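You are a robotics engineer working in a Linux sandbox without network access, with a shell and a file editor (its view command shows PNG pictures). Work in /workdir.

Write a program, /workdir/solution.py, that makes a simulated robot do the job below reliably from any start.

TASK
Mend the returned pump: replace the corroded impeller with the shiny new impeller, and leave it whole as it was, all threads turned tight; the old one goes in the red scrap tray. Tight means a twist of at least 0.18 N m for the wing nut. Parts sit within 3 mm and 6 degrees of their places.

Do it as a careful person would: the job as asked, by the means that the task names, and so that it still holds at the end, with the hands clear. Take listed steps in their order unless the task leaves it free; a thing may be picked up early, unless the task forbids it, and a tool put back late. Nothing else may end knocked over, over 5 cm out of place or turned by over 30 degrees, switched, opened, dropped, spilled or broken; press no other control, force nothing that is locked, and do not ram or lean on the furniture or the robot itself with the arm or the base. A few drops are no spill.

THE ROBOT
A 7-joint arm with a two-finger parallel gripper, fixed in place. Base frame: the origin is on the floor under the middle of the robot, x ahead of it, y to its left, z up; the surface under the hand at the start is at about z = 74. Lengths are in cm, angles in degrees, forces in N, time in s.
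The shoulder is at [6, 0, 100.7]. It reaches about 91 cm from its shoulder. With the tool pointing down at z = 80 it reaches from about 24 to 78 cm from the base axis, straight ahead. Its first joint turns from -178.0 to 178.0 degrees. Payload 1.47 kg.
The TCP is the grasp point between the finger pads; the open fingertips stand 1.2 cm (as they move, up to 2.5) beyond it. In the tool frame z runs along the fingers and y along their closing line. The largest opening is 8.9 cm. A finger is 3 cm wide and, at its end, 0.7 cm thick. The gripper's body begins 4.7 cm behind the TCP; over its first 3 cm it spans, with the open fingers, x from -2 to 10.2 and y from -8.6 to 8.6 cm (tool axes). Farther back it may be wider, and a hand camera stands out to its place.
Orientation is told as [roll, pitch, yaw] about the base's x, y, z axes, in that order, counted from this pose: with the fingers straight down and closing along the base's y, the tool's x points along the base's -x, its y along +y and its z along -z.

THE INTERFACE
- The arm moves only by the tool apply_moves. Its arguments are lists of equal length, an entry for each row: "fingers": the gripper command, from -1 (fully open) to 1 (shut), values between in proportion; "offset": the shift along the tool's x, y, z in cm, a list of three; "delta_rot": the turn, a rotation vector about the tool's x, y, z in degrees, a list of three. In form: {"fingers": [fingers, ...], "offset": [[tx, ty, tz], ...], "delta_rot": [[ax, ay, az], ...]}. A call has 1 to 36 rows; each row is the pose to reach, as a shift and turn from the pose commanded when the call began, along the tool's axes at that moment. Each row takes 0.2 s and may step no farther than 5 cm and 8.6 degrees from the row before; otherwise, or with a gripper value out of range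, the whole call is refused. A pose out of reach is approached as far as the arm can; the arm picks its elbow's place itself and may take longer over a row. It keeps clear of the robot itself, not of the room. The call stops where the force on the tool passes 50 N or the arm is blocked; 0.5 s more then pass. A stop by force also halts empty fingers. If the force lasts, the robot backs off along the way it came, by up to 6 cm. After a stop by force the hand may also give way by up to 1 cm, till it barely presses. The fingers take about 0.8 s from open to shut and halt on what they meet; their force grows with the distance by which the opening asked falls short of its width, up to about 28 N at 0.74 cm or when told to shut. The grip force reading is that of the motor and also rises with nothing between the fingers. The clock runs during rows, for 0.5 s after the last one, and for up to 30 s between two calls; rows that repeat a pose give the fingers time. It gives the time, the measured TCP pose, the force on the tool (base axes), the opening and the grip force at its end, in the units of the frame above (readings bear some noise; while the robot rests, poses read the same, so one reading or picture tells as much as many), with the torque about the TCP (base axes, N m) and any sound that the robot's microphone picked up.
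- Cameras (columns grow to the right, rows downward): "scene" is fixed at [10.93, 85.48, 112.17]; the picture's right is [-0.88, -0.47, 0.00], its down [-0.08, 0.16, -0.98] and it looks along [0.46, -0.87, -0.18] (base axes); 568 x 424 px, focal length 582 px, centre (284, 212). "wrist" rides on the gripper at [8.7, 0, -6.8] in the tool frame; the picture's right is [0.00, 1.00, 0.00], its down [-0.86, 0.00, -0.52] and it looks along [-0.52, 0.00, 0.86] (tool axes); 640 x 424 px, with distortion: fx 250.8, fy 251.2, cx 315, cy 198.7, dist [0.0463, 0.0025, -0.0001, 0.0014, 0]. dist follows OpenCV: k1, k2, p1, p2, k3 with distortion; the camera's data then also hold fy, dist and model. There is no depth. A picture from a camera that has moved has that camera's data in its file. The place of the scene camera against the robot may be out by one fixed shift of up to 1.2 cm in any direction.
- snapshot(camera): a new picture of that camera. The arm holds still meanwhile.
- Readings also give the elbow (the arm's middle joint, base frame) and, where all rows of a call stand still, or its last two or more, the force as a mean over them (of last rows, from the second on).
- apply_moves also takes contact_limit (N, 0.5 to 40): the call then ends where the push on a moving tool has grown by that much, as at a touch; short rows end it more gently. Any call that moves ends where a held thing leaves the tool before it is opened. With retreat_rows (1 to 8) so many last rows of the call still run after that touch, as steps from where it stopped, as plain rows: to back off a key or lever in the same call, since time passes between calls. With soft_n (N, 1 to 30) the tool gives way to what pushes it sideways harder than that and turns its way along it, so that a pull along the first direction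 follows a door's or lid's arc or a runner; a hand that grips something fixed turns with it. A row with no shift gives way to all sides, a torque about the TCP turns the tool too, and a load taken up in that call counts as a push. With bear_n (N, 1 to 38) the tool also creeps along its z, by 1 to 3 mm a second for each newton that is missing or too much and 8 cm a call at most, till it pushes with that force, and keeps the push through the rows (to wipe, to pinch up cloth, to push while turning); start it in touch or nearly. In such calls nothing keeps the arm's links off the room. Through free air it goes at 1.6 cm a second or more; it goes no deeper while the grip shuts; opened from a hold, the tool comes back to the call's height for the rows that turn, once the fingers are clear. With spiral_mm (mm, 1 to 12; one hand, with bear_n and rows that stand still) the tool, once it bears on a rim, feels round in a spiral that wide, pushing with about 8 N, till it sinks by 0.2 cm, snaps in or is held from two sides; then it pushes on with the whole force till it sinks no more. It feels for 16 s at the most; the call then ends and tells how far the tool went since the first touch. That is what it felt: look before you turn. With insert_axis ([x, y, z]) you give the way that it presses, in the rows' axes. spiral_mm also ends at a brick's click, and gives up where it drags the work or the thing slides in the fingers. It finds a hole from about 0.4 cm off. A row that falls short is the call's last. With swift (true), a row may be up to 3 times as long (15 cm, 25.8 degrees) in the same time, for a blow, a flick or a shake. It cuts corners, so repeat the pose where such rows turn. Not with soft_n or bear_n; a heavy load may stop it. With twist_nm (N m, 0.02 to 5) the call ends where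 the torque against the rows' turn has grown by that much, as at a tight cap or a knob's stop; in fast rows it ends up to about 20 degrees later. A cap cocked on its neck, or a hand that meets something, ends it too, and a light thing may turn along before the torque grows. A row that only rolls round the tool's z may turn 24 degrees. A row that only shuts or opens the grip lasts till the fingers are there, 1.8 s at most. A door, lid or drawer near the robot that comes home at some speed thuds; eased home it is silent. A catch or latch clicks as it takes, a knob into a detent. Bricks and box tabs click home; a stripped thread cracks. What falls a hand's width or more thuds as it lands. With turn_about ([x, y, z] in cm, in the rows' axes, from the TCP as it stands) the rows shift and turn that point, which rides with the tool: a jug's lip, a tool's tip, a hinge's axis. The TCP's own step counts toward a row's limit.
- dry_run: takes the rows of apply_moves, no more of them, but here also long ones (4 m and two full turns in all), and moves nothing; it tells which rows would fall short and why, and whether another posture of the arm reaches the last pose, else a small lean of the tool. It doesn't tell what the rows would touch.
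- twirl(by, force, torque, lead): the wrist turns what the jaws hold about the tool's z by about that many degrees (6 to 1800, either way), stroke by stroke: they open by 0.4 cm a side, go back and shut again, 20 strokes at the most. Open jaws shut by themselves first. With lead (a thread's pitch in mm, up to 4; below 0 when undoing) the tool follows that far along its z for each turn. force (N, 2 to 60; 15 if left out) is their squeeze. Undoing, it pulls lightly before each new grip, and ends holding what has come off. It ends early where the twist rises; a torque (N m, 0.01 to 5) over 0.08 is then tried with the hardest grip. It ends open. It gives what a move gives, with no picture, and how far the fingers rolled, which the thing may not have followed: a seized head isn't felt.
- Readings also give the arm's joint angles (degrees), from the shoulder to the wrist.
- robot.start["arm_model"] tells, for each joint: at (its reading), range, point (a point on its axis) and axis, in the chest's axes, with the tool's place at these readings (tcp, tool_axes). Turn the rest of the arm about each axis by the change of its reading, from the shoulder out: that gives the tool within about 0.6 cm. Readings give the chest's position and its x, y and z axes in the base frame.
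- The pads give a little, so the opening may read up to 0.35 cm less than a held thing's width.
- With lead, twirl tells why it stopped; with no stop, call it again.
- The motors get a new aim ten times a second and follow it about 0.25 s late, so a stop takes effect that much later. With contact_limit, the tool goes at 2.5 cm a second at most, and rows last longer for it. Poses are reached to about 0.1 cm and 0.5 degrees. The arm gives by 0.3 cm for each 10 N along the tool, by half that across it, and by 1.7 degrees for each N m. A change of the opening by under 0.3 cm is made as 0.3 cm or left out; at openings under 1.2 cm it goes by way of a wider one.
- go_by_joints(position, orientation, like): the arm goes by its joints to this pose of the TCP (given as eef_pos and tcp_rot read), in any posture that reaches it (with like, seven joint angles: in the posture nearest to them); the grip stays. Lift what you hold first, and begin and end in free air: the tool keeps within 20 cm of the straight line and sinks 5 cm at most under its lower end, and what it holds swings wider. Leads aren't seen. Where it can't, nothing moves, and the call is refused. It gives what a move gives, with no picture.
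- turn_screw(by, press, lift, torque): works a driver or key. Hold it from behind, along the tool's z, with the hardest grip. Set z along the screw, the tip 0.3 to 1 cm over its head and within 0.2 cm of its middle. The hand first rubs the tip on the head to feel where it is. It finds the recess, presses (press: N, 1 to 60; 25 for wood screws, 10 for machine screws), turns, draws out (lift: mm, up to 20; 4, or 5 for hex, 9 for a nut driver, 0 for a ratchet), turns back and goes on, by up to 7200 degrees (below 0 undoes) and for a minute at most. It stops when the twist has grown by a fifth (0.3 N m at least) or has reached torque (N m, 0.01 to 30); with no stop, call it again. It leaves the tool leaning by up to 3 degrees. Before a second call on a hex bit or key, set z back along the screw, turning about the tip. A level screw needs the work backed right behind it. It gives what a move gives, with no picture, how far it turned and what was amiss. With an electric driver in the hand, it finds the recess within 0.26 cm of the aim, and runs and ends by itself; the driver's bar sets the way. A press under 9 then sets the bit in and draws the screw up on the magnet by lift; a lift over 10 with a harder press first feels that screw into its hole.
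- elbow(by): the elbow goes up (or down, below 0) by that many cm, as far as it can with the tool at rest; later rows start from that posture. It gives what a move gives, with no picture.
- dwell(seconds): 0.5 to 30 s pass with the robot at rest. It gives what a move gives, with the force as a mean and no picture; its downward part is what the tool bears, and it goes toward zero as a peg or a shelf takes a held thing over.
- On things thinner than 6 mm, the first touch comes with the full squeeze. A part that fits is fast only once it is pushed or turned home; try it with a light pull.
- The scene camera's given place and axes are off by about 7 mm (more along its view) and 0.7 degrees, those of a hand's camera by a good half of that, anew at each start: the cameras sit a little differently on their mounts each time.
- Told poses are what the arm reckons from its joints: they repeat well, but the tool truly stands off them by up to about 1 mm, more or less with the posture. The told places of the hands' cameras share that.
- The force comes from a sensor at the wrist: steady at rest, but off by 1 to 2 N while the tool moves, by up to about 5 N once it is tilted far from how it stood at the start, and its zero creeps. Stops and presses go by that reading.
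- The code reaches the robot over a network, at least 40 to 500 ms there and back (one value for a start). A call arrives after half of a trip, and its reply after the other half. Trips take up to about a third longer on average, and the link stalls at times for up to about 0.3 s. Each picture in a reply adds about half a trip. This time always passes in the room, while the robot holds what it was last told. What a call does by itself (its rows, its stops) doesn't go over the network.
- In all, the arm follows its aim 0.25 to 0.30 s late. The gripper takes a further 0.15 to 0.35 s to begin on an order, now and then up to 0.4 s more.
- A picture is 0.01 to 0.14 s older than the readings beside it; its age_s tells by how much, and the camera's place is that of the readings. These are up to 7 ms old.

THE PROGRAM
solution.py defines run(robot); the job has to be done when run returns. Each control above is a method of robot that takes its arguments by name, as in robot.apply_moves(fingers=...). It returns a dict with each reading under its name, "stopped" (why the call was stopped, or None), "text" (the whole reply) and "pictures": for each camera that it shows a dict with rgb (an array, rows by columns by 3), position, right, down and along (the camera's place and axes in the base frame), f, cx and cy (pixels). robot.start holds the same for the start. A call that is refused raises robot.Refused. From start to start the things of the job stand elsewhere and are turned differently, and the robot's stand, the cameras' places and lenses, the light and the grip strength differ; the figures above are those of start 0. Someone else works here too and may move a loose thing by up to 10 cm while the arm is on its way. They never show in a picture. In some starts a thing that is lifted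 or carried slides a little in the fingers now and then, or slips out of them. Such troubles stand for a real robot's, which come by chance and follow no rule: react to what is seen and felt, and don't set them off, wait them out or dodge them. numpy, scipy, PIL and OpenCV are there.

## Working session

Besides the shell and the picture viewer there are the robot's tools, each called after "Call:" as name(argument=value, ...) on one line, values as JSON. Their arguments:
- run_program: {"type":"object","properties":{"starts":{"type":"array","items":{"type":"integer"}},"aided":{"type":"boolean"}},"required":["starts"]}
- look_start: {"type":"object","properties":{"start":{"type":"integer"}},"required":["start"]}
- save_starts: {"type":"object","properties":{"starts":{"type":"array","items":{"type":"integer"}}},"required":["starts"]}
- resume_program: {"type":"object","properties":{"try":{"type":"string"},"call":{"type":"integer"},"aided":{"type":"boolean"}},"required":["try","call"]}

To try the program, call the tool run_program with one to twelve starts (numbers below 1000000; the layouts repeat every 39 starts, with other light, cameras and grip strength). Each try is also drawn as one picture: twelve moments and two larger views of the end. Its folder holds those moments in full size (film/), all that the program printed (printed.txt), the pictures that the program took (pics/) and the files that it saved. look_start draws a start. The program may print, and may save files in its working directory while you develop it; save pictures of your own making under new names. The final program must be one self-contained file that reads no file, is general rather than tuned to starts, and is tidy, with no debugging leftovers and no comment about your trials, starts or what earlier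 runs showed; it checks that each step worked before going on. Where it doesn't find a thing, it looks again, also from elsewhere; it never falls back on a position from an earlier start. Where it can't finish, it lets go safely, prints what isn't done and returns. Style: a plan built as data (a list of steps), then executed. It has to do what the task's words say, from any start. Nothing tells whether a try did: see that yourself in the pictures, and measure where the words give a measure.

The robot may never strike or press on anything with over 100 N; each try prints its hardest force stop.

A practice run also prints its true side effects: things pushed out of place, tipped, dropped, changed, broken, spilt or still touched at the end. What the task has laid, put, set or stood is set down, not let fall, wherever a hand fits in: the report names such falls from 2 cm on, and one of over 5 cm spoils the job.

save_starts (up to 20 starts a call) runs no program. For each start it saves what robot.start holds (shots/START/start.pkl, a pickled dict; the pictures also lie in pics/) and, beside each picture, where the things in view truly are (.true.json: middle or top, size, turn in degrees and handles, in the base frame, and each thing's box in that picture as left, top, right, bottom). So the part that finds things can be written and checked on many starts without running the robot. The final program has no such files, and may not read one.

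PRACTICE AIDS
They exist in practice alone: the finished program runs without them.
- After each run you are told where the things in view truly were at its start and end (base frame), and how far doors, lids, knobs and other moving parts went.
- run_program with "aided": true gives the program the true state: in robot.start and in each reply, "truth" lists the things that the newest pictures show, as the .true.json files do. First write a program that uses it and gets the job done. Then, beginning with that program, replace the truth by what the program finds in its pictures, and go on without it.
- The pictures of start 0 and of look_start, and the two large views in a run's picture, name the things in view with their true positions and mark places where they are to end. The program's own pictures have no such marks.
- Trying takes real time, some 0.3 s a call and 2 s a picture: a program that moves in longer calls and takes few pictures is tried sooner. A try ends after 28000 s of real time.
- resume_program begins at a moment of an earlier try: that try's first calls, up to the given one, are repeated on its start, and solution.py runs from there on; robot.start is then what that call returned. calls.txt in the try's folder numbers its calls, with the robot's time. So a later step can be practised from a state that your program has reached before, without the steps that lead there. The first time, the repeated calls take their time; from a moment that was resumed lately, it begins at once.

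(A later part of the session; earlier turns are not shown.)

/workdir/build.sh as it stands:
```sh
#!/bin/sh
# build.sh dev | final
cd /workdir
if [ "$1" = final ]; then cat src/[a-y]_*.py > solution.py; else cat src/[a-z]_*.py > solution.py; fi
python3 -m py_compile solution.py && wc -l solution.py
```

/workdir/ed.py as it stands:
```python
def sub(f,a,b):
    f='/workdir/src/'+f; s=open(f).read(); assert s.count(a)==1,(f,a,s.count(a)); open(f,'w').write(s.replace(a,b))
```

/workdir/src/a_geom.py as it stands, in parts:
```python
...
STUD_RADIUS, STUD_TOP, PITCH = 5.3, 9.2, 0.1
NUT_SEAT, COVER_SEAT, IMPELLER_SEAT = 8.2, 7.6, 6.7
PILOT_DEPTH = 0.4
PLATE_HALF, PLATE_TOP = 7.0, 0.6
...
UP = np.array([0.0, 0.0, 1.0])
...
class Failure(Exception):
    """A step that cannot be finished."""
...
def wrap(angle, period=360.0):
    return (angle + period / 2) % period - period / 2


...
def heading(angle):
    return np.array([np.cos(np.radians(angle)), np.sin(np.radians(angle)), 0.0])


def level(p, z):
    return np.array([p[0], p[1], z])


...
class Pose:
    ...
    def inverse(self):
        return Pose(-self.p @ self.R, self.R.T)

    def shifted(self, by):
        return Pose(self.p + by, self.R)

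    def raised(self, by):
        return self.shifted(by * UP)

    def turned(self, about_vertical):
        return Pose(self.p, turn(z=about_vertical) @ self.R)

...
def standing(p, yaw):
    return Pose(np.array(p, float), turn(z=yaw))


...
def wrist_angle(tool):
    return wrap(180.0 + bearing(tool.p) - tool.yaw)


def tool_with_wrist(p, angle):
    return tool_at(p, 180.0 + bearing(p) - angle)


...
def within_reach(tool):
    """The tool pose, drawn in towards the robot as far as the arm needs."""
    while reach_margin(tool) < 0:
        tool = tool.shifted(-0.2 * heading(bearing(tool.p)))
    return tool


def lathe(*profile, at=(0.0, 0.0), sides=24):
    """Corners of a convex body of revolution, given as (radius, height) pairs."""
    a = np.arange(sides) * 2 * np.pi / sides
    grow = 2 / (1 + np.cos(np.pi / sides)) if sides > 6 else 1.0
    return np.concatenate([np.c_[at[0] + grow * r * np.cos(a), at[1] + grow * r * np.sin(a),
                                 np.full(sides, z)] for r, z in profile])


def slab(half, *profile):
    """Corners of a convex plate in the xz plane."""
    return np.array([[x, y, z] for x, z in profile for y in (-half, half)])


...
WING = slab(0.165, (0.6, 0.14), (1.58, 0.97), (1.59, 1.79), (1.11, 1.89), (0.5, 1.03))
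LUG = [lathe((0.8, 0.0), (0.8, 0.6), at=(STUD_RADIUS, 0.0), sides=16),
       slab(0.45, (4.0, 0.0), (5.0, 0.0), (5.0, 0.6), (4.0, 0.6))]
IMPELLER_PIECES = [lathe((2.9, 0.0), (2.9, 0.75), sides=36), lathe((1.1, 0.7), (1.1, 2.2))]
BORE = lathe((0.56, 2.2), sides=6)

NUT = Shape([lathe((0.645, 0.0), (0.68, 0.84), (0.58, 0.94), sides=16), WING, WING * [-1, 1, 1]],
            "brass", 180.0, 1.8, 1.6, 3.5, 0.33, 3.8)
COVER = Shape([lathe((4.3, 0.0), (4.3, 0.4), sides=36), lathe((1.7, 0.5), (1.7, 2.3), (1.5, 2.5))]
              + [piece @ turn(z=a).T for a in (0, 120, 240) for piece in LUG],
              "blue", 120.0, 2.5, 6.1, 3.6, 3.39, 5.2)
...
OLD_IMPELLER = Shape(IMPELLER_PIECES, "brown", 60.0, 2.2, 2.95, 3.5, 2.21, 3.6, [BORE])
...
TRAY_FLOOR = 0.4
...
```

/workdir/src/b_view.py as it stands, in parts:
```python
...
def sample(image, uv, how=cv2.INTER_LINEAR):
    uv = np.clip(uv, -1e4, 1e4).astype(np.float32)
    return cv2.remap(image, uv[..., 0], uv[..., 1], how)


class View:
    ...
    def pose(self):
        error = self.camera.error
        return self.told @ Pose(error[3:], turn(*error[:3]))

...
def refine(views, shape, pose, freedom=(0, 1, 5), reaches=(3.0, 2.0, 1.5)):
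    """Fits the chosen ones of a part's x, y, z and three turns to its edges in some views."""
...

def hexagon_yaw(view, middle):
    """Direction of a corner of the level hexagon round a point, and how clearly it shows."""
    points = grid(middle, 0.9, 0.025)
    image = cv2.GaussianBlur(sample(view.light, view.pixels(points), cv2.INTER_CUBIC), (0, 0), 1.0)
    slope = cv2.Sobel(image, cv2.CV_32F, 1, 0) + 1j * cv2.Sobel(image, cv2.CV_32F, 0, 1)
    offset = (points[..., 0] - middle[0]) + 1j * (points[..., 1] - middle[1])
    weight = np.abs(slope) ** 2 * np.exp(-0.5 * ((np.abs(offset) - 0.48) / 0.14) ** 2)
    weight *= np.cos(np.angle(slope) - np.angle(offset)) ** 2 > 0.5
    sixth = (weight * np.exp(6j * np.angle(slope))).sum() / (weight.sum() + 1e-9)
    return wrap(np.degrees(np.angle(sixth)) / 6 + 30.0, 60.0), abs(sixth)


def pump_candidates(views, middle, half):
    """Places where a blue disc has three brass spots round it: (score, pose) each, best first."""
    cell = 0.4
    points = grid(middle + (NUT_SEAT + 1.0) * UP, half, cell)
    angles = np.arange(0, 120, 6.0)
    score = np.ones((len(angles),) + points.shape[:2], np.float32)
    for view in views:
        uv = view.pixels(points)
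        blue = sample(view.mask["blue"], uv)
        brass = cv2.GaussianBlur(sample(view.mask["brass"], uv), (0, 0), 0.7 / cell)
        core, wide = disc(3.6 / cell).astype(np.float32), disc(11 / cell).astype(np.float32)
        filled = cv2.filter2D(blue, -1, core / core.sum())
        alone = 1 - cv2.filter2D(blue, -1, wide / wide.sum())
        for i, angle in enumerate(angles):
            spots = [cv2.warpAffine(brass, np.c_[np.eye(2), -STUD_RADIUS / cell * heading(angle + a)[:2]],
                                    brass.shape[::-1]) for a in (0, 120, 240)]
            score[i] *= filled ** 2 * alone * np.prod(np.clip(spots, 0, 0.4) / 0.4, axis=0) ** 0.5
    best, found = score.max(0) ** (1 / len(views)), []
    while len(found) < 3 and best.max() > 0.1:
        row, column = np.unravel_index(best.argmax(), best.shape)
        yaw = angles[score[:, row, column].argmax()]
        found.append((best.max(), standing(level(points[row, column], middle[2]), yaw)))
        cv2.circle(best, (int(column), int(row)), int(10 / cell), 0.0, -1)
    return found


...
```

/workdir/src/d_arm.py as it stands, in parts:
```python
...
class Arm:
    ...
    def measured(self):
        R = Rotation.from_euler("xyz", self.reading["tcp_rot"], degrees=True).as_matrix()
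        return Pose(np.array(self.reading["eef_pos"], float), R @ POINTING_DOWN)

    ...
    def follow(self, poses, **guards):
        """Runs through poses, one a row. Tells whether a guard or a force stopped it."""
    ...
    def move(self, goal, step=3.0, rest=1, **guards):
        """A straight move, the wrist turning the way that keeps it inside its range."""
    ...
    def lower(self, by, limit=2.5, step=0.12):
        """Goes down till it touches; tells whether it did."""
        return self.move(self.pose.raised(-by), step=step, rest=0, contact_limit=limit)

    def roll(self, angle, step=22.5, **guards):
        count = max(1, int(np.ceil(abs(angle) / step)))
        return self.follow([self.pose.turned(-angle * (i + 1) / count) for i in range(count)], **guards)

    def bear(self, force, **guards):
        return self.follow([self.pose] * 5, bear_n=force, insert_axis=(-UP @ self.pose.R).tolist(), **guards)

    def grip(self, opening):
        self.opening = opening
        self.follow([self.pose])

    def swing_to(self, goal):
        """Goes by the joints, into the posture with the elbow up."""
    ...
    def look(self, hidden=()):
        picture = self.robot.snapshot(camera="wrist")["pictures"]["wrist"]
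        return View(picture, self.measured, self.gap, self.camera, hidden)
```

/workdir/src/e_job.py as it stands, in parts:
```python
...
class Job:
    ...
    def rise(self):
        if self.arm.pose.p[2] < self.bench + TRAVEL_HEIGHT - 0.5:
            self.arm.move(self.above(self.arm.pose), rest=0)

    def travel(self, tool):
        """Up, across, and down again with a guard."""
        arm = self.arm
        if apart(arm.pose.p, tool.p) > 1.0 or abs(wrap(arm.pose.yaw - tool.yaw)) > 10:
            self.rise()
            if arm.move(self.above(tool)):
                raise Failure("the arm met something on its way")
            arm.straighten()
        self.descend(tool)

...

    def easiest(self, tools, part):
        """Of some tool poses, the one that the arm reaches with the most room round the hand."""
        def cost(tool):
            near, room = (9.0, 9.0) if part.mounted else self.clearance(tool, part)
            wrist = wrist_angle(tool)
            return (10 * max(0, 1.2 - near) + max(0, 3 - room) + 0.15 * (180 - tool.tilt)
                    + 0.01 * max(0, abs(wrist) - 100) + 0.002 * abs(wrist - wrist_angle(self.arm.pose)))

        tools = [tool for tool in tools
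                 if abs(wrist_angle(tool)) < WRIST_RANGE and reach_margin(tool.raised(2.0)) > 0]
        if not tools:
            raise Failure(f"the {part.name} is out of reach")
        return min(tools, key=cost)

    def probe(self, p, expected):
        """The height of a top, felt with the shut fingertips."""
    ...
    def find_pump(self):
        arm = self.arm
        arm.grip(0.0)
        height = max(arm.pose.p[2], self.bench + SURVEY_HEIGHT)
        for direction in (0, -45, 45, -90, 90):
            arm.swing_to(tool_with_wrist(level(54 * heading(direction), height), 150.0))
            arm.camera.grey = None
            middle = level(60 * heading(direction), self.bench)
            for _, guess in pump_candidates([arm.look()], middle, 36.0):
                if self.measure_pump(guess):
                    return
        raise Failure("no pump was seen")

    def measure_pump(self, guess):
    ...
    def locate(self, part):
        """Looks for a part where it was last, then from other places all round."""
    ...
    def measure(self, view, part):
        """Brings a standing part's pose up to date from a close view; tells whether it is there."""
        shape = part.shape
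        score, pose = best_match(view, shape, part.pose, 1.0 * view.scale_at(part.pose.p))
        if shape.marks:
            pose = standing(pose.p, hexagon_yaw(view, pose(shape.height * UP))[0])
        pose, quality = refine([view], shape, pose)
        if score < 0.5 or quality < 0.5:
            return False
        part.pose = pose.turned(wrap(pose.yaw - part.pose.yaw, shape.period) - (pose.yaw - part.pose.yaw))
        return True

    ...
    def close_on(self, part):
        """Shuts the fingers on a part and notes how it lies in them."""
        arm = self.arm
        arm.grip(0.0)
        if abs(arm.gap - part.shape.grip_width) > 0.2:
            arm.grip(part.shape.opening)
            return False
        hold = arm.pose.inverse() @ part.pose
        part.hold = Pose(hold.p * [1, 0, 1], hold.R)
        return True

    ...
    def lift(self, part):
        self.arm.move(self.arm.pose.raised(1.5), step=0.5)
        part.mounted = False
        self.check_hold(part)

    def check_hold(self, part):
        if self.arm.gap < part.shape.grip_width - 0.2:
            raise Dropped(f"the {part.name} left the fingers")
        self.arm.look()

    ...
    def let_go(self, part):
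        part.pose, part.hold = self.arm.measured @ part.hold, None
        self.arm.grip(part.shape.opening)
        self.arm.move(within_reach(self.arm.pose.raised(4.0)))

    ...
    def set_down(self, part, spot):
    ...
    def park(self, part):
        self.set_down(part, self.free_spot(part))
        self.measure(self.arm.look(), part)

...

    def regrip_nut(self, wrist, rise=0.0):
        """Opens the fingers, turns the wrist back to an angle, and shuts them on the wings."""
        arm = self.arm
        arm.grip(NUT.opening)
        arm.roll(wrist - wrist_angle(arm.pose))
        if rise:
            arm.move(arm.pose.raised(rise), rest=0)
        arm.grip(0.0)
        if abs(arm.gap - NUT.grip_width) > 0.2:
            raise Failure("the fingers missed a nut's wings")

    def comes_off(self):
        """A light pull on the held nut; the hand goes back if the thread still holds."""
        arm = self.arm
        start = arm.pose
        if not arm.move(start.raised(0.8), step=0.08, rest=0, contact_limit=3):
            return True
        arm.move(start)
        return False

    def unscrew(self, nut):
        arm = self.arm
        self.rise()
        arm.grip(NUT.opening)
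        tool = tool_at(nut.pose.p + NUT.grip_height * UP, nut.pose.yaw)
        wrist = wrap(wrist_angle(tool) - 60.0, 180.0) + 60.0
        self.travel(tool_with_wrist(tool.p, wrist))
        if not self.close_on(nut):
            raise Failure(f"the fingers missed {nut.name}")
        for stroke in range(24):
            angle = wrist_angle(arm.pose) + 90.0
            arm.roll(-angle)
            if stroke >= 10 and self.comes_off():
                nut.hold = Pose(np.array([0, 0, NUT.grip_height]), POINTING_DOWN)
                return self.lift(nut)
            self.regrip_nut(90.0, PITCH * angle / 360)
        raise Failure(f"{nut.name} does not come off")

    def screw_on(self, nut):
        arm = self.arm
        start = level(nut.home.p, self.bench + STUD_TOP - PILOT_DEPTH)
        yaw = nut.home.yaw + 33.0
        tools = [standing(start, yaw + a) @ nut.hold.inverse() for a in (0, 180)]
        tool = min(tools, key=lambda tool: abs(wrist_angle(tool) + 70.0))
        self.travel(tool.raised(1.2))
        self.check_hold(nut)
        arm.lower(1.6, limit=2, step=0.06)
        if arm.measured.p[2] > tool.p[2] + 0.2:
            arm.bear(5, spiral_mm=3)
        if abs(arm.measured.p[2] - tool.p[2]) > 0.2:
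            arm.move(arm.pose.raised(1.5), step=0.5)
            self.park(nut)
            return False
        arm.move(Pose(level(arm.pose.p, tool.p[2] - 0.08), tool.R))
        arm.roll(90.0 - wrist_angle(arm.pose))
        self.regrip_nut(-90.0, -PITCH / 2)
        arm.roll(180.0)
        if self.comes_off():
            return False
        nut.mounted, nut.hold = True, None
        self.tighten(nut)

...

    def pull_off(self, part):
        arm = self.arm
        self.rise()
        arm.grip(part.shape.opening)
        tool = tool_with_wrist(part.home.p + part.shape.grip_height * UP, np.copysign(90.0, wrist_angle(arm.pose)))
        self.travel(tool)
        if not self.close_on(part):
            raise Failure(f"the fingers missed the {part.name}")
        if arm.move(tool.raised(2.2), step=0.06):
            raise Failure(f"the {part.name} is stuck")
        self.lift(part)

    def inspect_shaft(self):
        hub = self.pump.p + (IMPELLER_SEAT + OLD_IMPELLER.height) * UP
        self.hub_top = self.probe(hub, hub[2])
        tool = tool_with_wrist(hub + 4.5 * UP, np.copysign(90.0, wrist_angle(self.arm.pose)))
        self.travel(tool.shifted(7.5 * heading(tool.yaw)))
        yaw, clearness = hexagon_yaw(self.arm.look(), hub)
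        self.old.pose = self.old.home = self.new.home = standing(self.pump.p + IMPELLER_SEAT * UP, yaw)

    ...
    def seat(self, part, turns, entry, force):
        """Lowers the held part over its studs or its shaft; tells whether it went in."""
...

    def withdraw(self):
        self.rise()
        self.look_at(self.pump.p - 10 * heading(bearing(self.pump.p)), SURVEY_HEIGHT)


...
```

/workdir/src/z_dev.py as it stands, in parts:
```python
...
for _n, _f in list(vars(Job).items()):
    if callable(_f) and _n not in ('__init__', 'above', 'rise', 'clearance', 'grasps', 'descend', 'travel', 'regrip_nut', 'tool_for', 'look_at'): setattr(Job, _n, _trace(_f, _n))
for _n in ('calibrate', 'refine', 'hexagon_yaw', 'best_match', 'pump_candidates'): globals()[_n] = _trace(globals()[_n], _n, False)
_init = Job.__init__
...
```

View /workdir/v/a.png

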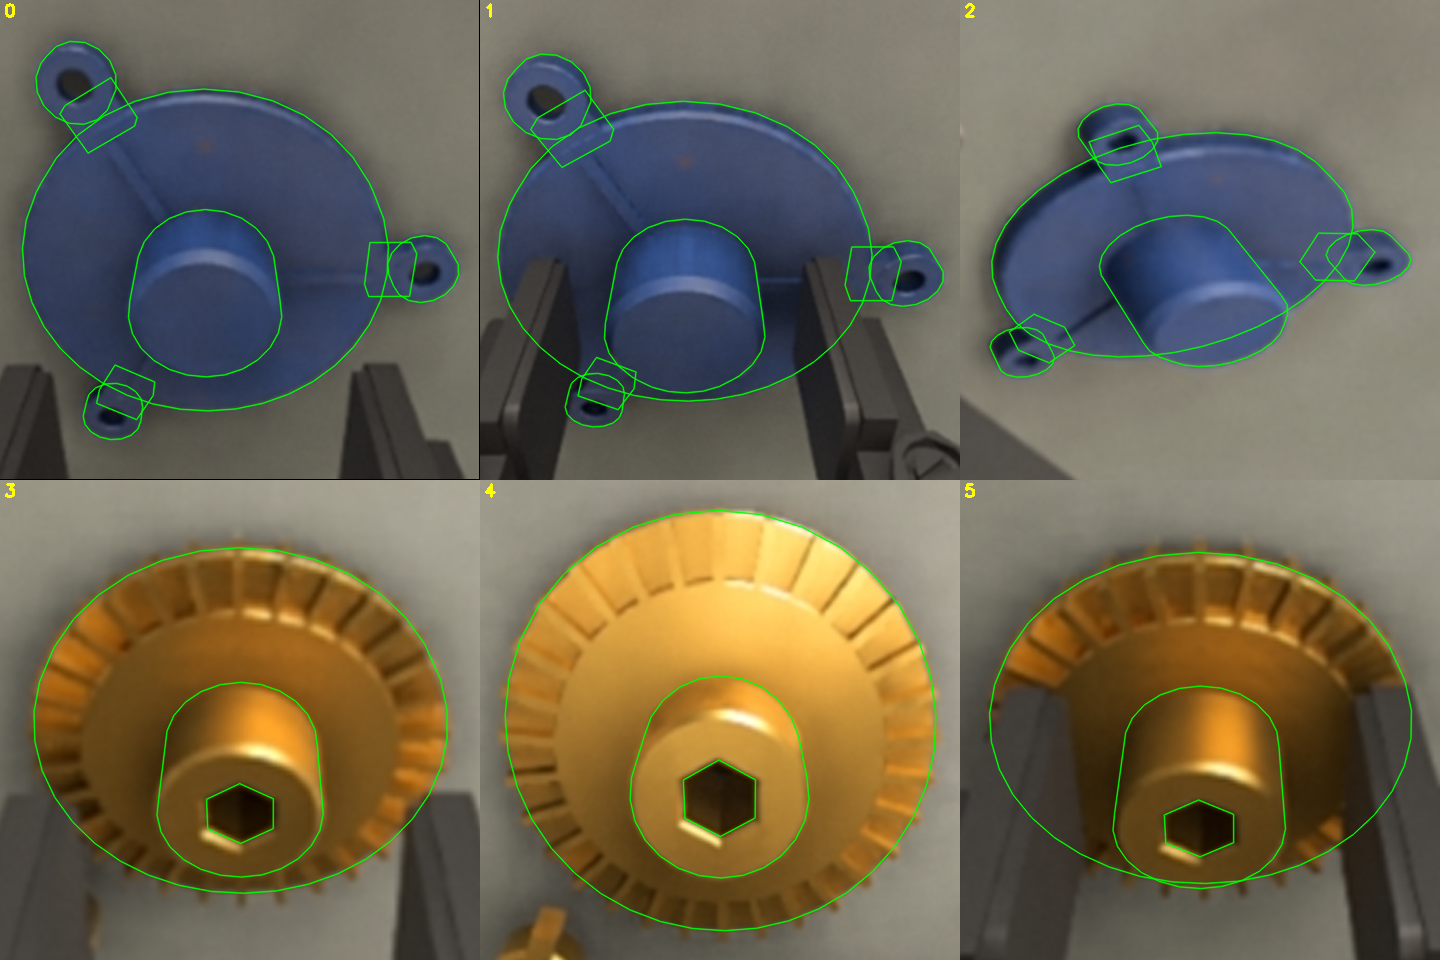

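```bash
cd /workdir && python3 - <<'E'
from ed import sub
sub('a_geom.py','''LUG = [lathe((0.8, 0.0), (0.8, 0.6), at=(STUD_RADIUS, 0.0), sides=16),
       slab(0.45, (4.0, 0.0), (5.0, 0.0), (5.0, 0.6), (4.0, 0.6))]
IMPELLER_PIECES = [lathe((2.9, 0.0), (2.9, 0.75), sides=36), lathe((1.1, 0.7), (1.1, 2.2))]
BORE = lathe((0.56, 2.2), sides=6)
''','''LUG = [lathe((0.79, 0.05), (0.79, 0.6), at=(STUD_RADIUS, 0.0), sides=16),
       slab(0.6, (4.0, 0.05), (5.0, 0.05), (5.0, 0.6), (4.0, 0.6))]
IMPELLER_PIECES = [lathe((2.2, 0.0), (2.93, 0.33), (2.94, 0.54), (2.2, 0.85), sides=36),
                   lathe((1.09, 0.8), (1.09, 2.1), (1.0, 2.2))]
BORE = lathe((0.49, 2.18), sides=6)
''')
sub('a_geom.py','[lathe((4.3, 0.0), (4.3, 0.4), sides=36), lathe((1.7, 0.5), (1.7, 2.3), (1.5, 2.5))]','[lathe((4.39, 0.05), (4.39, 0.53), sides=36), lathe((1.69, 0.5), (1.69, 2.3), (1.5, 2.5))]')
sub('b_view.py','''def hexagon_yaw(view, middle):
    """Direction of a corner of the level hexagon round a point, and how clearly it shows."""''','''def hexagon_yaw(view, middle, bright=False):
    """Direction of a corner of the dark (or bright) hexagon round a point, and how clearly it shows."""''')
sub('b_view.py','''    weight = np.abs(slope) ** 2 * np.exp(-0.5 * ((np.abs(offset) - 0.48) / 0.14) ** 2)
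    weight *= np.cos(np.angle(slope) - np.angle(offset)) ** 2 > 0.5
''','''    weight = np.abs(slope) ** 2 * np.exp(-0.5 * ((np.abs(offset) - (0.32 if bright else 0.45)) / 0.14) ** 2)
    weight *= np.cos(np.angle(slope) - np.angle(offset)) * (-1 if bright else 1) > 0.7
''')
sub('b_view.py','''        blue = sample(view.mask["blue"], uv)
        brass = cv2.GaussianBlur(sample(view.mask["brass"], uv), (0, 0), 0.7 / cell)
''','''        hidden = 1 - view.open.astype(np.float32)
        blue = sample(view.mask["blue"] + 0.3 * hidden, uv)
        brass = cv2.GaussianBlur(sample(view.mask["brass"] + 0.05 * hidden, uv), (0, 0), 0.7 / cell)
''')
sub('e_job.py','''        for direction in (0, -45, 45, -90, 90):
            arm.swing_to(tool_with_wrist(level(54 * heading(direction), height), 150.0))
            arm.camera.grey = None
            middle = level(60 * heading(direction), self.bench)
            for _, guess in pump_candidates([arm.look()], middle, 36.0):
                if self.measure_pump(guess):
                    return
''','''        for direction in (0, -35, 35, -70, 70):
            for out, wrist in ((62, 150.0), (56, 90.0), (56, -90.0)):
                arm.swing_to(within_reach(tool_with_wrist(level(out * heading(direction), height), wrist)))
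                arm.camera.grey = None
                middle = level(60 * heading(direction), self.bench)
                for _, guess in pump_candidates([arm.look()], middle, 32.0):
                    if self.measure_pump(guess):
                        return
''')
sub('e_job.py','''        pose, quality = refine([view], shape, pose)
''','''        pose, quality = refine([view], shape, pose, (0, 1) if shape.marks else (0, 1, 5))
''')
sub('e_job.py','hold = arm.pose.inverse() @ part.pose','hold = before.inverse() @ part.pose')
sub('e_job.py','''        arm = self.arm
        arm.grip(0.0)
        if abs(arm.gap - part.shape''','''        arm = self.arm
        before = arm.measured
        arm.grip(0.0)
        if abs(arm.gap - part.shape''')
sub('e_job.py','''    def regrip_nut(self, wrist, rise=0.0):
        """Opens the fingers, turns the wrist back to an angle, and shuts them on the wings."""
        arm = self.arm
        arm.grip(NUT.opening)
        arm.roll(wrist - wrist_angle(arm.pose))
        if rise:
            arm.move(arm.pose.raised(rise), rest=0)
''','''    def turn_nut(self, nut, wrist, **guards):
        """Turns the held nut till the wrist is at an angle; the hand's sway tells where the stud is."""
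        arm = self.arm
        before, angle = arm.measured.p, wrist - wrist_angle(arm.pose)
        stopped = arm.roll(angle, **guards)
        if not stopped and abs(angle) > 150:
            nut.home = nut.home.shifted(level(0.4 * ((before + arm.measured.p) / 2 - nut.home.p), 0.0))
        return stopped

    def regrip_nut(self, nut, wrist, rise):
        """Opens the fingers, turns the wrist back to an angle, and shuts them on the wings."""
        arm = self.arm
        arm.grip(NUT.opening)
        arm.roll(wrist - wrist_angle(arm.pose))
        arm.move(Pose(level(nut.home.p, arm.pose.p[2] + rise), arm.pose.R), rest=0)
''')
sub('e_job.py','''        if not arm.move(start.raised(0.8), step=0.08, rest=0, contact_limit=3):
            return True
        arm.move(start)
''','''        arm.move(start.raised(0.45), step=0.15, rest=2)
        if arm.reading["contact_force"][2] > -2.5:
            return True
        arm.move(start, rest=0)
''')
sub('e_job.py','''            angle = wrist_angle(arm.pose) + 90.0
            arm.roll(-angle)
''','''            self.turn_nut(nut, -90.0)
''')
sub('e_job.py','self.regrip_nut(90.0, PITCH * angle / 360)','self.regrip_nut(nut, 90.0, PITCH / 2 if stroke < 12 else 0.0)')
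sub('e_job.py','''        arm.roll(90.0 - wrist_angle(arm.pose))
        self.regrip_nut(-90.0, -PITCH / 2)
        arm.roll(180.0)
''','''        self.turn_nut(nut, 90.0)
        self.regrip_nut(nut, -90.0, -PITCH / 2)
        self.turn_nut(nut, 90.0)
''')
sub('e_job.py','''            self.regrip_nut(-90.0, -PITCH / 2)
            if arm.roll(180.0, twist_nm=0.12):''','''            self.regrip_nut(nut, -90.0, -PITCH / 2)
            if self.turn_nut(nut, 90.0, twist_nm=0.12):''')
sub('e_job.py','''        if arm.move(tool.raised(2.2), step=0.06):
            raise Failure(f"the {part.name} is stuck")
        self.lift(part)
''','''        if part.shape is COVER:
            arm.move(tool.raised(2.0), step=0.15)
        else:
            self.work_along(part, 2.1)
        if arm.measured.p[2] < tool.p[2] + 1.7:
            raise Failure(f"the {part.name} is stuck")
        self.lift(part)

    def work_along(self, part, distance):
        """Moves a tight impeller along its shaft, twisting it to and fro under a light force."""
        arm = self.arm
        goal, idle = arm.pose.p[2] + distance, 0
        for _ in range(24):
            resistance = -np.sign(distance) * arm.reading["contact_force"][2]
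            left = goal - arm.pose.p[2]
            if idle > 2 or (abs(left) < 0.01 and resistance < 4):
                return
            advance = np.clip(left, -0.3, 0.3) if resistance < 7 else 0.0
            held, grasp, before = arm.pose @ part.hold, part.hold.inverse(), arm.measured.p[2]
            arm.follow([held.raised(advance * min(1, (i + 1) / 12)).turned(twist) @ grasp
                        for i, twist in enumerate([6, 0, -6, 0] * 4 + [0])])
            idle = idle + 1 if abs(arm.measured.p[2] - before) < 0.04 else 0
''')
s=open('src/e_job.py').read()
a=s.index('    def inspect_shaft'); b=s.index('    def withdraw')
s=s[:a]+'''    def look_into_pump(self):
        tool = tool_with_wrist(level(self.pump.p, self.bench + 13.4), np.copysign(90.0, wrist_angle(self.arm.pose)))
        self.travel(tool.shifted(7.5 * heading(tool.yaw)))
        return self.arm.look()

    def inspect_shaft(self):
        hub = self.pump.p + (IMPELLER_SEAT + OLD_IMPELLER.height) * UP
        self.hub_top = self.probe(hub, hub[2])
        yaw, clearness = hexagon_yaw(self.look_into_pump(), hub - 0.5 * UP, bright=True)
        self.old.pose = self.old.home = self.new.home = standing(self.pump.p + IMPELLER_SEAT * UP, yaw)

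    def scrap(self, part):
        self.locate(self.tray)
        self.set_down(part, self.tray.pose.p + TRAY_FLOOR * UP)
        self.arm.look()

    def offer(self, part, turns, entry):
        """Brings the held part just over its studs or its shaft; gives the tool's pose at the seat."""
        tool = self.easiest([part.home.turned(a) @ part.hold.inverse() for a in turns], part, free=True)
        self.travel(tool.raised(entry + 0.8))
        self.check_hold(part)
        return tool

    def give_up_seat(self, part, tool):
        self.arm.move(tool, step=0.1)
        self.park(part)
        return False

    def fit_impeller(self, part):
        arm = self.arm
        tool = self.offer(part, range(0, 360, 60), SHAFT_LENGTH)
        arm.lower(SHAFT_LENGTH + 1.2, limit=4, step=0.1)
        self.work_along(part, tool.p[2] - 0.4 - arm.pose.p[2])
        if arm.measured.p[2] > tool.p[2] + SHAFT_LENGTH - 0.5:
            arm.bear(8, spiral_mm=4)
            self.work_along(part, tool.p[2] - 0.4 - arm.pose.p[2])
        if arm.measured.p[2] > tool.p[2] + SHAFT_LENGTH - 0.5:
            return self.give_up_seat(part, tool.raised(SHAFT_LENGTH + 1.0))
        self.let_go(part)
        part.pose, part.mounted = part.home, True
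        for _ in range(4):
            high = self.probe(part.home.p, self.hub_top) - self.hub_top
            yaw, _ = hexagon_yaw(self.look_into_pump(), part.home(part.shape.height * UP))
            askew = wrap(yaw - part.home.yaw, part.shape.period)
            if high < 0.15 and abs(askew) < 3.5:
                return True
            self.grasp_mounted(part, high)
            arm.move(arm.pose.turned(-askew))
            self.work_along(part, -high - 0.5)
            self.let_go(part)
            part.pose = part.home
        raise Failure(f"the {part.name} does not go home")

    def fit_cover(self, part):
        arm = self.arm
        entry = STUD_TOP - COVER_SEAT
        tool = self.offer(part, [0], entry)
        arm.lower(entry + 1.4, limit=5, step=0.1)
        if arm.measured.p[2] > tool.p[2] + 0.3:
            arm.bear(8, spiral_mm=4)
        if arm.measured.p[2] > tool.p[2] + entry - 0.7:
            return self.give_up_seat(part, tool.raised(entry + 1.0))
        self.let_go(part)
        part.pose, part.mounted = part.home, True
        top = part.home.p[2] + COVER.height
        for push in (10, 25):
            if self.probe(part.home.p, top) < top + 0.15:
                return True
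            arm.lower(1.0)
            arm.bear(push)
        return self.probe(part.home.p, top) < top + 0.15

'''+s[b:]
open('src/e_job.py','w').write(s)
sub('e_job.py','''    def pull_off(self, part):
        arm = self.arm
        self.rise()
        arm.grip(part.shape.opening)
        tool = tool_with_wrist(part.home.p + part.shape.grip_height * UP, np.copysign(90.0, wrist_angle(arm.pose)))
        self.travel(tool)
        if not self.close_on(part):
            raise Failure(f"the fingers missed the {part.name}")
''','''    def grasp_mounted(self, part, high=0.0):
        arm = self.arm
        self.rise()
        arm.grip(part.shape.opening)
        part.pose = part.home.raised(high)
        self.travel(tool_with_wrist(part.pose(part.shape.grip_height * UP), np.copysign(90.0, wrist_angle(arm.pose))))
        if not self.close_on(part):
            raise Failure(f"the fingers missed the {part.name}")

    def pull_off(self, part):
        arm = self.arm
        self.grasp_mounted(part)
        tool = arm.pose
''')
sub('e_job.py','def easiest(self, tools, part):','def easiest(self, tools, part, free=False):')
sub('e_job.py','if part.mounted else self.clearance','if free else self.clearance')
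sub('a_geom.py','PILOT_DEPTH = 0.4','PILOT_DEPTH, SHAFT_LENGTH = 0.4, 1.7')
sub('z_dev.py',"'regrip_nut',","'regrip_nut', 'turn_nut', 'spot',")
sub('z_dev.py',"'refine', 'hexagon_yaw', 'best_match', 'pump_candidates'","'refine', 'hexagon_yaw', 'pump_candidates'")
E
./build.sh dev
```

```text
1240 solution.py
```

Call:
run_program(starts=[0,1,2,3,4,5,6,7,8,9,10,11], aided=true)

```text
start 0: the program ran to its end; ended at 1194 s after 654 calls; force stops 0; side effects: none; picture: runs/015_start0/film.png
truly, at the start (base frame, cm): shiny new impeller middle [70.1, 5.8, 75.1], turned 61.0 degrees; impeller cover middle [66.1, -5.0, 82.8], turned -90.0 degrees; wing nut middle [69.6, -9.6, 83.1], turned -90.0 degrees; wing nut middle [69.6, -0.4, 83.1], turned -90.0 degrees; wing nut middle [61.7, -5.0, 83.1], turned -90.0 degrees; scrap top [68.0, -29.0, 74.4], turned -87.0 degrees
truly, at the end (base frame, cm): impeller cover middle [67.5, -5.8, 82.8], turned 30.0 degrees; wing nut middle [69.6, -9.6, 83.1], turned -81.0 degrees; wing nut middle [69.6, -0.4, 83.1], turned 105.0 degrees; wing nut middle [61.7, -5.0, 83.1], turned 101.0 degrees; corroded impeller middle [68.0, -29.2, 75.5], turned -109.0 degrees; red scrap tray middle [68.0, -29.0, 76.0], turned -87.0 degrees
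The pump is mended.

start 1: the program ran to its end; ended at 389 s after 236 calls; force stops 0; side effects: rw nut is still touched; picture: runs/015_start1/film.png
truly, at the start (base frame, cm): shiny new impeller middle [76.1, 24.3, 75.1], turned 118.0 degrees; impeller cover middle [61.2, 15.0, 82.8], turned -90.0 degrees; wing nut middle [64.7, 10.4, 83.1], turned -90.0 degrees; wing nut middle [64.7, 19.6, 83.1], turned -90.0 degrees; wing nut middle [56.7, 15.0, 83.1], turned -90.0 degrees; scrap top [63.0, -9.0, 74.4], turned -87.0 degrees
truly, at the end (base frame, cm): shiny new impeller middle [76.1, 24.3, 75.1], turned 118.0 degrees; impeller cover middle [61.2, 15.0, 82.8], turned -90.0 degrees; wing nut middle [64.7, 10.4, 83.1], turned -90.0 degrees; wing nut middle [49.4, 27.0, 74.9], turned -58.0 degrees; wing nut middle [53.4, 8.7, 75.0], turned -71.0 degrees; red scrap tray middle [63.0, -9.0, 76.0], turned -87.0 degrees; leaflet middle [86.6, -5.8, 87.3], turned -72.0 degrees
Stopped at 'take off wing nut 2': the wing nut 2 could not be picked up.
Not done: take off wing nut 2; take off wing nut 3; take off the cover; see how the impeller sits; put the corroded impeller in the scrap tray; fit the new impeller; put the cover back; screw on wing nut 1; screw on wing nut 2; screw on wing nut 3; take the hand clear.

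start 2: the program ran to its end; ended at 1126 s after 624 calls; force stops 0; side effects: none; picture: runs/015_start2/film.png
truly, at the start (base frame, cm): shiny new impeller middle [51.5, 9.3, 75.1], turned 71.0 degrees; impeller cover middle [71.2, 10.0, 82.8], turned -90.0 degrees; wing nut middle [74.7, 5.4, 83.1], turned -90.0 degrees; wing nut middle [74.7, 14.6, 83.1], turned -90.0 degrees; wing nut middle [66.7, 10.0, 83.1], turned -90.0 degrees; scrap top [73.0, -14.0, 74.4], turned -87.0 degrees
truly, at the end (base frame, cm): impeller cover middle [71.1, 10.0, 82.8], turned -90.0 degrees; wing nut middle [74.7, 5.4, 83.1], turned -87.0 degrees; wing nut middle [74.7, 14.6, 83.1], turned 105.0 degrees; wing nut middle [66.7, 10.0, 83.1], turned -80.0 degrees; corroded impeller middle [72.9, -14.2, 75.5], turned -108.0 degrees; scrap top [73.0, -14.0, 74.4], turned -87.0 degrees; red scrap tray middle [73.0, -14.0, 76.0], turned -87.0 degrees; leaflet middle [99.4, -0.3, 87.3], turned -96.0 degrees
The pump is mended.

start 3: the program ran to its end; ended at 826 s after 420 calls; force stops 0; side effects: none; picture: runs/015_start3/film.png
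truly, at the start (base frame, cm): shiny new impeller middle [64.4, 17.4, 75.1], turned -125.0 degrees; impeller cover middle [66.1, 0.0, 82.8], turned -90.0 degrees; wing nut middle [69.6, -4.6, 83.1], turned -90.0 degrees; wing nut middle [69.7, 4.6, 83.1], turned -90.0 degrees; wing nut middle [61.7, 0.0, 83.1], turned -90.0 degrees; scrap top [68.0, -24.0, 74.4], turned -87.0 degrees
truly, at the end (base frame, cm): impeller cover middle [67.5, -0.7, 82.8], turned 30.0 degrees; wing nut middle [50.6, 5.5, 74.9], turned 101.0 degrees; wing nut middle [64.8, -10.8, 74.9], turned -14.0 degrees; wing nut middle [54.6, 12.0, 74.9], turned 105.0 degrees; corroded impeller middle [68.2, -24.2, 75.5], turned -110.0 degrees; scrap top [68.0, -24.0, 74.4], turned -87.0 degrees; red scrap tray middle [68.0, -24.0, 76.0], turned -87.0 degrees; leaflet middle [89.7, -19.1, 87.3], turned -94.0 degrees
Stopped at 'screw on wing nut 1': the hand met something on its way down.
Not done: screw on wing nut 1; screw on wing nut 2; screw on wing nut 3; take the hand clear.

start 4: the program ran to its end; ended at 1131 s after 644 calls; force stops 0; side effects: none; picture: runs/015_start4/film.png
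truly, at the start (base frame, cm): shiny new impeller middle [42.4, -11.7, 75.1], turned -130.0 degrees; impeller cover middle [61.2, 5.0, 82.8], turned -90.0 degrees; wing nut middle [64.7, 0.4, 83.1], turned -90.0 degrees; wing nut middle [64.7, 9.6, 83.1], turned -90.0 degrees; wing nut middle [56.7, 5.0, 83.1], turned -90.0 degrees; scrap top [63.0, -19.0, 74.4], turned -87.0 degrees; red scrap tray middle [63.0, -19.0, 76.0], turned -87.0 degrees
truly, at the end (base frame, cm): impeller cover middle [61.2, 4.9, 82.8], turned -90.0 degrees; wing nut middle [64.6, 0.4, 83.1], turned -82.0 degrees; wing nut middle [64.7, 9.6, 83.1], turned -76.0 degrees; wing nut middle [56.7, 5.0, 83.1], turned 91.0 degrees; corroded impeller middle [63.2, -19.1, 75.5], turned -111.0 degrees; scrap top [63.0, -19.0, 74.4], turned -87.0 degrees; red scrap tray middle [63.0, -19.0, 76.0], turned -87.0 degrees
The pump is mended.

start 5: the program ran to its end; ended at 1464 s after 680 calls; force stops 0; side effects: none; picture: runs/015_start5/film.png
truly, at the start (base frame, cm): shiny new impeller middle [59.0, 23.7, 75.1], turned 94.0 degrees; impeller cover middle [61.2, 10.0, 82.8], turned -90.0 degrees; wing nut middle [64.7, 5.4, 83.1], turned -90.0 degrees; wing nut middle [64.7, 14.6, 83.1], turned -90.0 degrees; wing nut middle [56.7, 10.0, 83.1], turned -90.0 degrees; scrap top [63.0, -14.0, 74.4], turned -87.0 degrees
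truly, at the end (base frame, cm): impeller cover middle [62.3, 9.2, 82.8], turned 30.0 degrees; wing nut middle [64.7, 5.4, 83.1], turned 91.0 degrees; wing nut middle [64.7, 14.6, 83.1], turned -78.0 degrees; wing nut middle [56.7, 10.0, 83.1], turned 93.0 degrees; corroded impeller middle [63.3, -14.1, 75.5], turned -98.0 degrees; scrap top [63.0, -14.0, 74.4], turned -87.0 degrees; red scrap tray middle [63.0, -14.0, 76.0], turned -87.0 degrees
The pump is mended.

start 6: the program ran to its end; ended at 1255 s after 690 calls; force stops 0; side effects: none; picture: runs/015_start6/film.png
truly, at the start (base frame, cm): shiny new impeller middle [63.9, 15.9, 75.1], turned -43.0 degrees; impeller cover middle [71.1, 0.0, 82.8], turned -90.0 degrees; wing nut middle [74.6, -4.6, 83.1], turned -90.0 degrees; wing nut middle [74.7, 4.6, 83.1], turned -90.0 degrees; wing nut middle [66.7, 0.0, 83.1], turned -90.0 degrees; scrap top [73.0, -24.0, 74.4], turned -87.0 degrees
truly, at the end (base frame, cm): impeller cover middle [72.4, -0.9, 82.8], turned 30.0 degrees; wing nut middle [74.6, -4.6, 83.1], turned -84.0 degrees; wing nut middle [74.7, 4.6, 83.1], turned 102.0 degrees; wing nut middle [66.7, 0.0, 83.1], turned 96.0 degrees; corroded impeller middle [73.9, -21.9, 75.5], turned 177.0 degrees; scrap top [73.0, -24.0, 74.4], turned -87.0 degrees; red scrap tray middle [73.0, -24.0, 76.0], turned -87.0 degrees
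The pump is mended.

start 7: the program ran to its end; ended at 541 s after 324 calls; force stops 0; side effects: rw worn is still touched; picture: runs/015_start7/film.png
truly, at the start (base frame, cm): shiny new impeller middle [41.3, 25.9, 75.1], turned 46.0 degrees; impeller cover middle [61.1, 10.0, 82.8], turned -90.0 degrees; wing nut middle [64.7, 5.4, 83.1], turned -90.0 degrees; wing nut middle [64.7, 14.6, 83.1], turned -90.0 degrees; wing nut middle [56.7, 10.0, 83.1], turned -90.0 degrees; scrap top [63.0, -14.0, 74.4], turned -87.0 degrees; red scrap tray middle [63.0, -14.0, 76.0], turned -87.0 degrees
truly, at the end (base frame, cm): shiny new impeller middle [41.3, 25.9, 75.1], turned 46.0 degrees; impeller cover middle [40.8, 4.0, 75.3], turned -90.0 degrees; wing nut middle [51.2, -3.5, 74.9], turned 110.0 degrees; wing nut middle [49.6, 22.0, 74.9], turned -62.0 degrees; wing nut middle [45.6, 15.6, 74.9], turned -65.0 degrees; corroded impeller middle [64.2, -9.4, 78.6], turned -111.0 degrees; scrap top [63.0, -13.8, 74.4], turned -87.0 degrees; red scrap tray middle [63.0, -13.8, 76.0], turned -87.0 degrees; leaflet middle [85.4, -2.8, 87.3], turned -91.0 degrees
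Stopped at 'put the corroded impeller in the scrap tray': the hand met something on its way down.
Not done: put the corroded impeller in the scrap tray; fit the new impeller; put the cover back; screw on wing nut 1; screw on wing nut 2; screw on wing nut 3; take the hand clear.

start 8: the program ran to its end; ended at 1146 s after 655 calls; force stops 0; side effects: none; picture: runs/015_start8/film.png
truly, at the start (base frame, cm): shiny new impeller middle [68.1, -29.2, 75.1], turned -134.0 degrees; impeller cover middle [57.4, -36.2, 82.8], turned -135.0 degrees; wing nut middle [56.6, -41.9, 83.1], turned -135.0 degrees; wing nut middle [63.1, -35.4, 83.1], turned -135.0 degrees; wing nut middle [54.2, -33.0, 83.1], turned -135.0 degrees; scrap top [41.7, -54.4, 74.4], turned -132.0 degrees
truly, at the end (base frame, cm): impeller cover middle [57.4, -36.1, 82.8], turned -135.0 degrees; wing nut middle [56.6, -41.9, 83.1], turned -130.0 degrees; wing nut middle [63.1, -35.4, 83.1], turned -121.0 degrees; wing nut middle [54.2, -33.0, 83.1], turned 58.0 degrees; corroded impeller middle [41.8, -54.5, 75.5], turned -141.0 degrees; scrap top [41.7, -54.4, 74.4], turned -132.0 degrees; red scrap tray middle [41.7, -54.4, 76.0], turned -132.0 degrees; leaflet middle [59.1, -68.3, 87.3], turned -146.0 degrees
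The pump is mended.

start 9: the program ran to its end; ended at 249 s after 157 calls; force stops 0; side effects: none; picture: runs/015_start9/film.png
truly, at the start (base frame, cm): shiny new impeller middle [72.7, -6.5, 75.1], turned -115.0 degrees; impeller cover middle [61.1, -5.0, 82.8], turned -90.0 degrees; wing nut middle [64.6, -9.6, 83.1], turned -90.0 degrees; wing nut middle [64.6, -0.4, 83.1], turned -90.0 degrees; wing nut middle [56.7, -5.0, 83.1], turned -90.0 degrees; scrap top [63.0, -29.0, 74.4], turned -87.0 degrees
truly, at the end (base frame, cm): shiny new impeller middle [72.7, -6.5, 75.1], turned -115.0 degrees; impeller cover middle [61.1, -5.0, 82.8], turned -90.0 degrees; wing nut middle [64.6, -9.6, 83.1], turned -90.0 degrees; wing nut middle [55.4, -10.7, 75.7], turned 42.0 degrees; wing nut middle [56.7, -5.0, 83.1], turned -90.0 degrees; red scrap tray middle [63.0, -29.0, 76.0], turned -87.0 degrees; leaflet middle [88.8, -19.9, 87.3], turned -89.0 degrees
Stopped at 'take off wing nut 1': the wing nut 1 could not be picked up.
Not done: take off wing nut 1; take off wing nut 2; take off wing nut 3; take off the cover; see how the impeller sits; put the corroded impeller in the scrap tray; fit the new impeller; put the cover back; screw on wing nut 1; screw on wing nut 2; screw on wing nut 3; take the hand clear.

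start 10: the program ran to its end; ended at 1277 s after 624 calls; force stops 0; side effects: none; picture: runs/015_start10/film.png
truly, at the start (base frame, cm): shiny new impeller middle [78.8, 13.3, 75.1], turned -67.0 degrees; impeller cover middle [66.2, 5.0, 82.8], turned -90.0 degrees; wing nut middle [69.7, 0.4, 83.1], turned -90.0 degrees; wing nut middle [69.7, 9.6, 83.1], turned -90.0 degrees; wing nut middle [61.7, 5.0, 83.1], turned -90.0 degrees; scrap top [68.0, -19.0, 74.4], turned -87.0 degrees; red scrap tray middle [68.0, -19.0, 76.0], turned -87.0 degrees
truly, at the end (base frame, cm): impeller cover middle [67.4, 4.3, 82.8], turned 30.0 degrees; wing nut middle [69.7, 0.4, 83.1], turned -86.0 degrees; wing nut middle [69.7, 9.6, 83.1], turned -96.0 degrees; wing nut middle [61.7, 5.0, 83.1], turned 97.0 degrees; corroded impeller middle [68.2, -19.2, 75.5], turned -110.0 degrees; scrap top [68.0, -19.0, 74.4], turned -87.0 degrees; red scrap tray middle [68.0, -19.0, 76.0], turned -87.0 degrees
The pump is mended.

start 11: the program ran to its end; ended at 1205 s after 636 calls; force stops 0; side effects: none; picture: runs/015_start11/film.png
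truly, at the start (base frame, cm): shiny new impeller middle [66.9, 21.6, 75.1], turned -71.0 degrees; impeller cover middle [61.1, 0.0, 82.8], turned -90.0 degrees; wing nut middle [64.6, -4.6, 83.1], turned -90.0 degrees; wing nut middle [64.7, 4.6, 83.1], turned -90.0 degrees; wing nut middle [56.7, 0.0, 83.1], turned -90.0 degrees; scrap top [63.0, -24.0, 74.4], turned -87.0 degrees; red scrap tray middle [63.0, -24.0, 76.0], turned -87.0 degrees
truly, at the end (base frame, cm): impeller cover middle [62.5, -0.8, 82.8], turned 30.0 degrees; wing nut middle [64.6, -4.6, 83.1], turned -85.0 degrees; wing nut middle [64.7, 4.6, 83.1], turned 103.0 degrees; wing nut middle [56.7, 0.0, 83.1], turned 97.0 degrees; corroded impeller middle [63.4, -24.1, 75.5], turned -92.0 degrees; red scrap tray middle [63.0, -24.0, 76.0], turned -87.0 degrees; leaflet middle [87.7, -8.2, 87.3], turned -104.0 degrees
The pump is mended.
```

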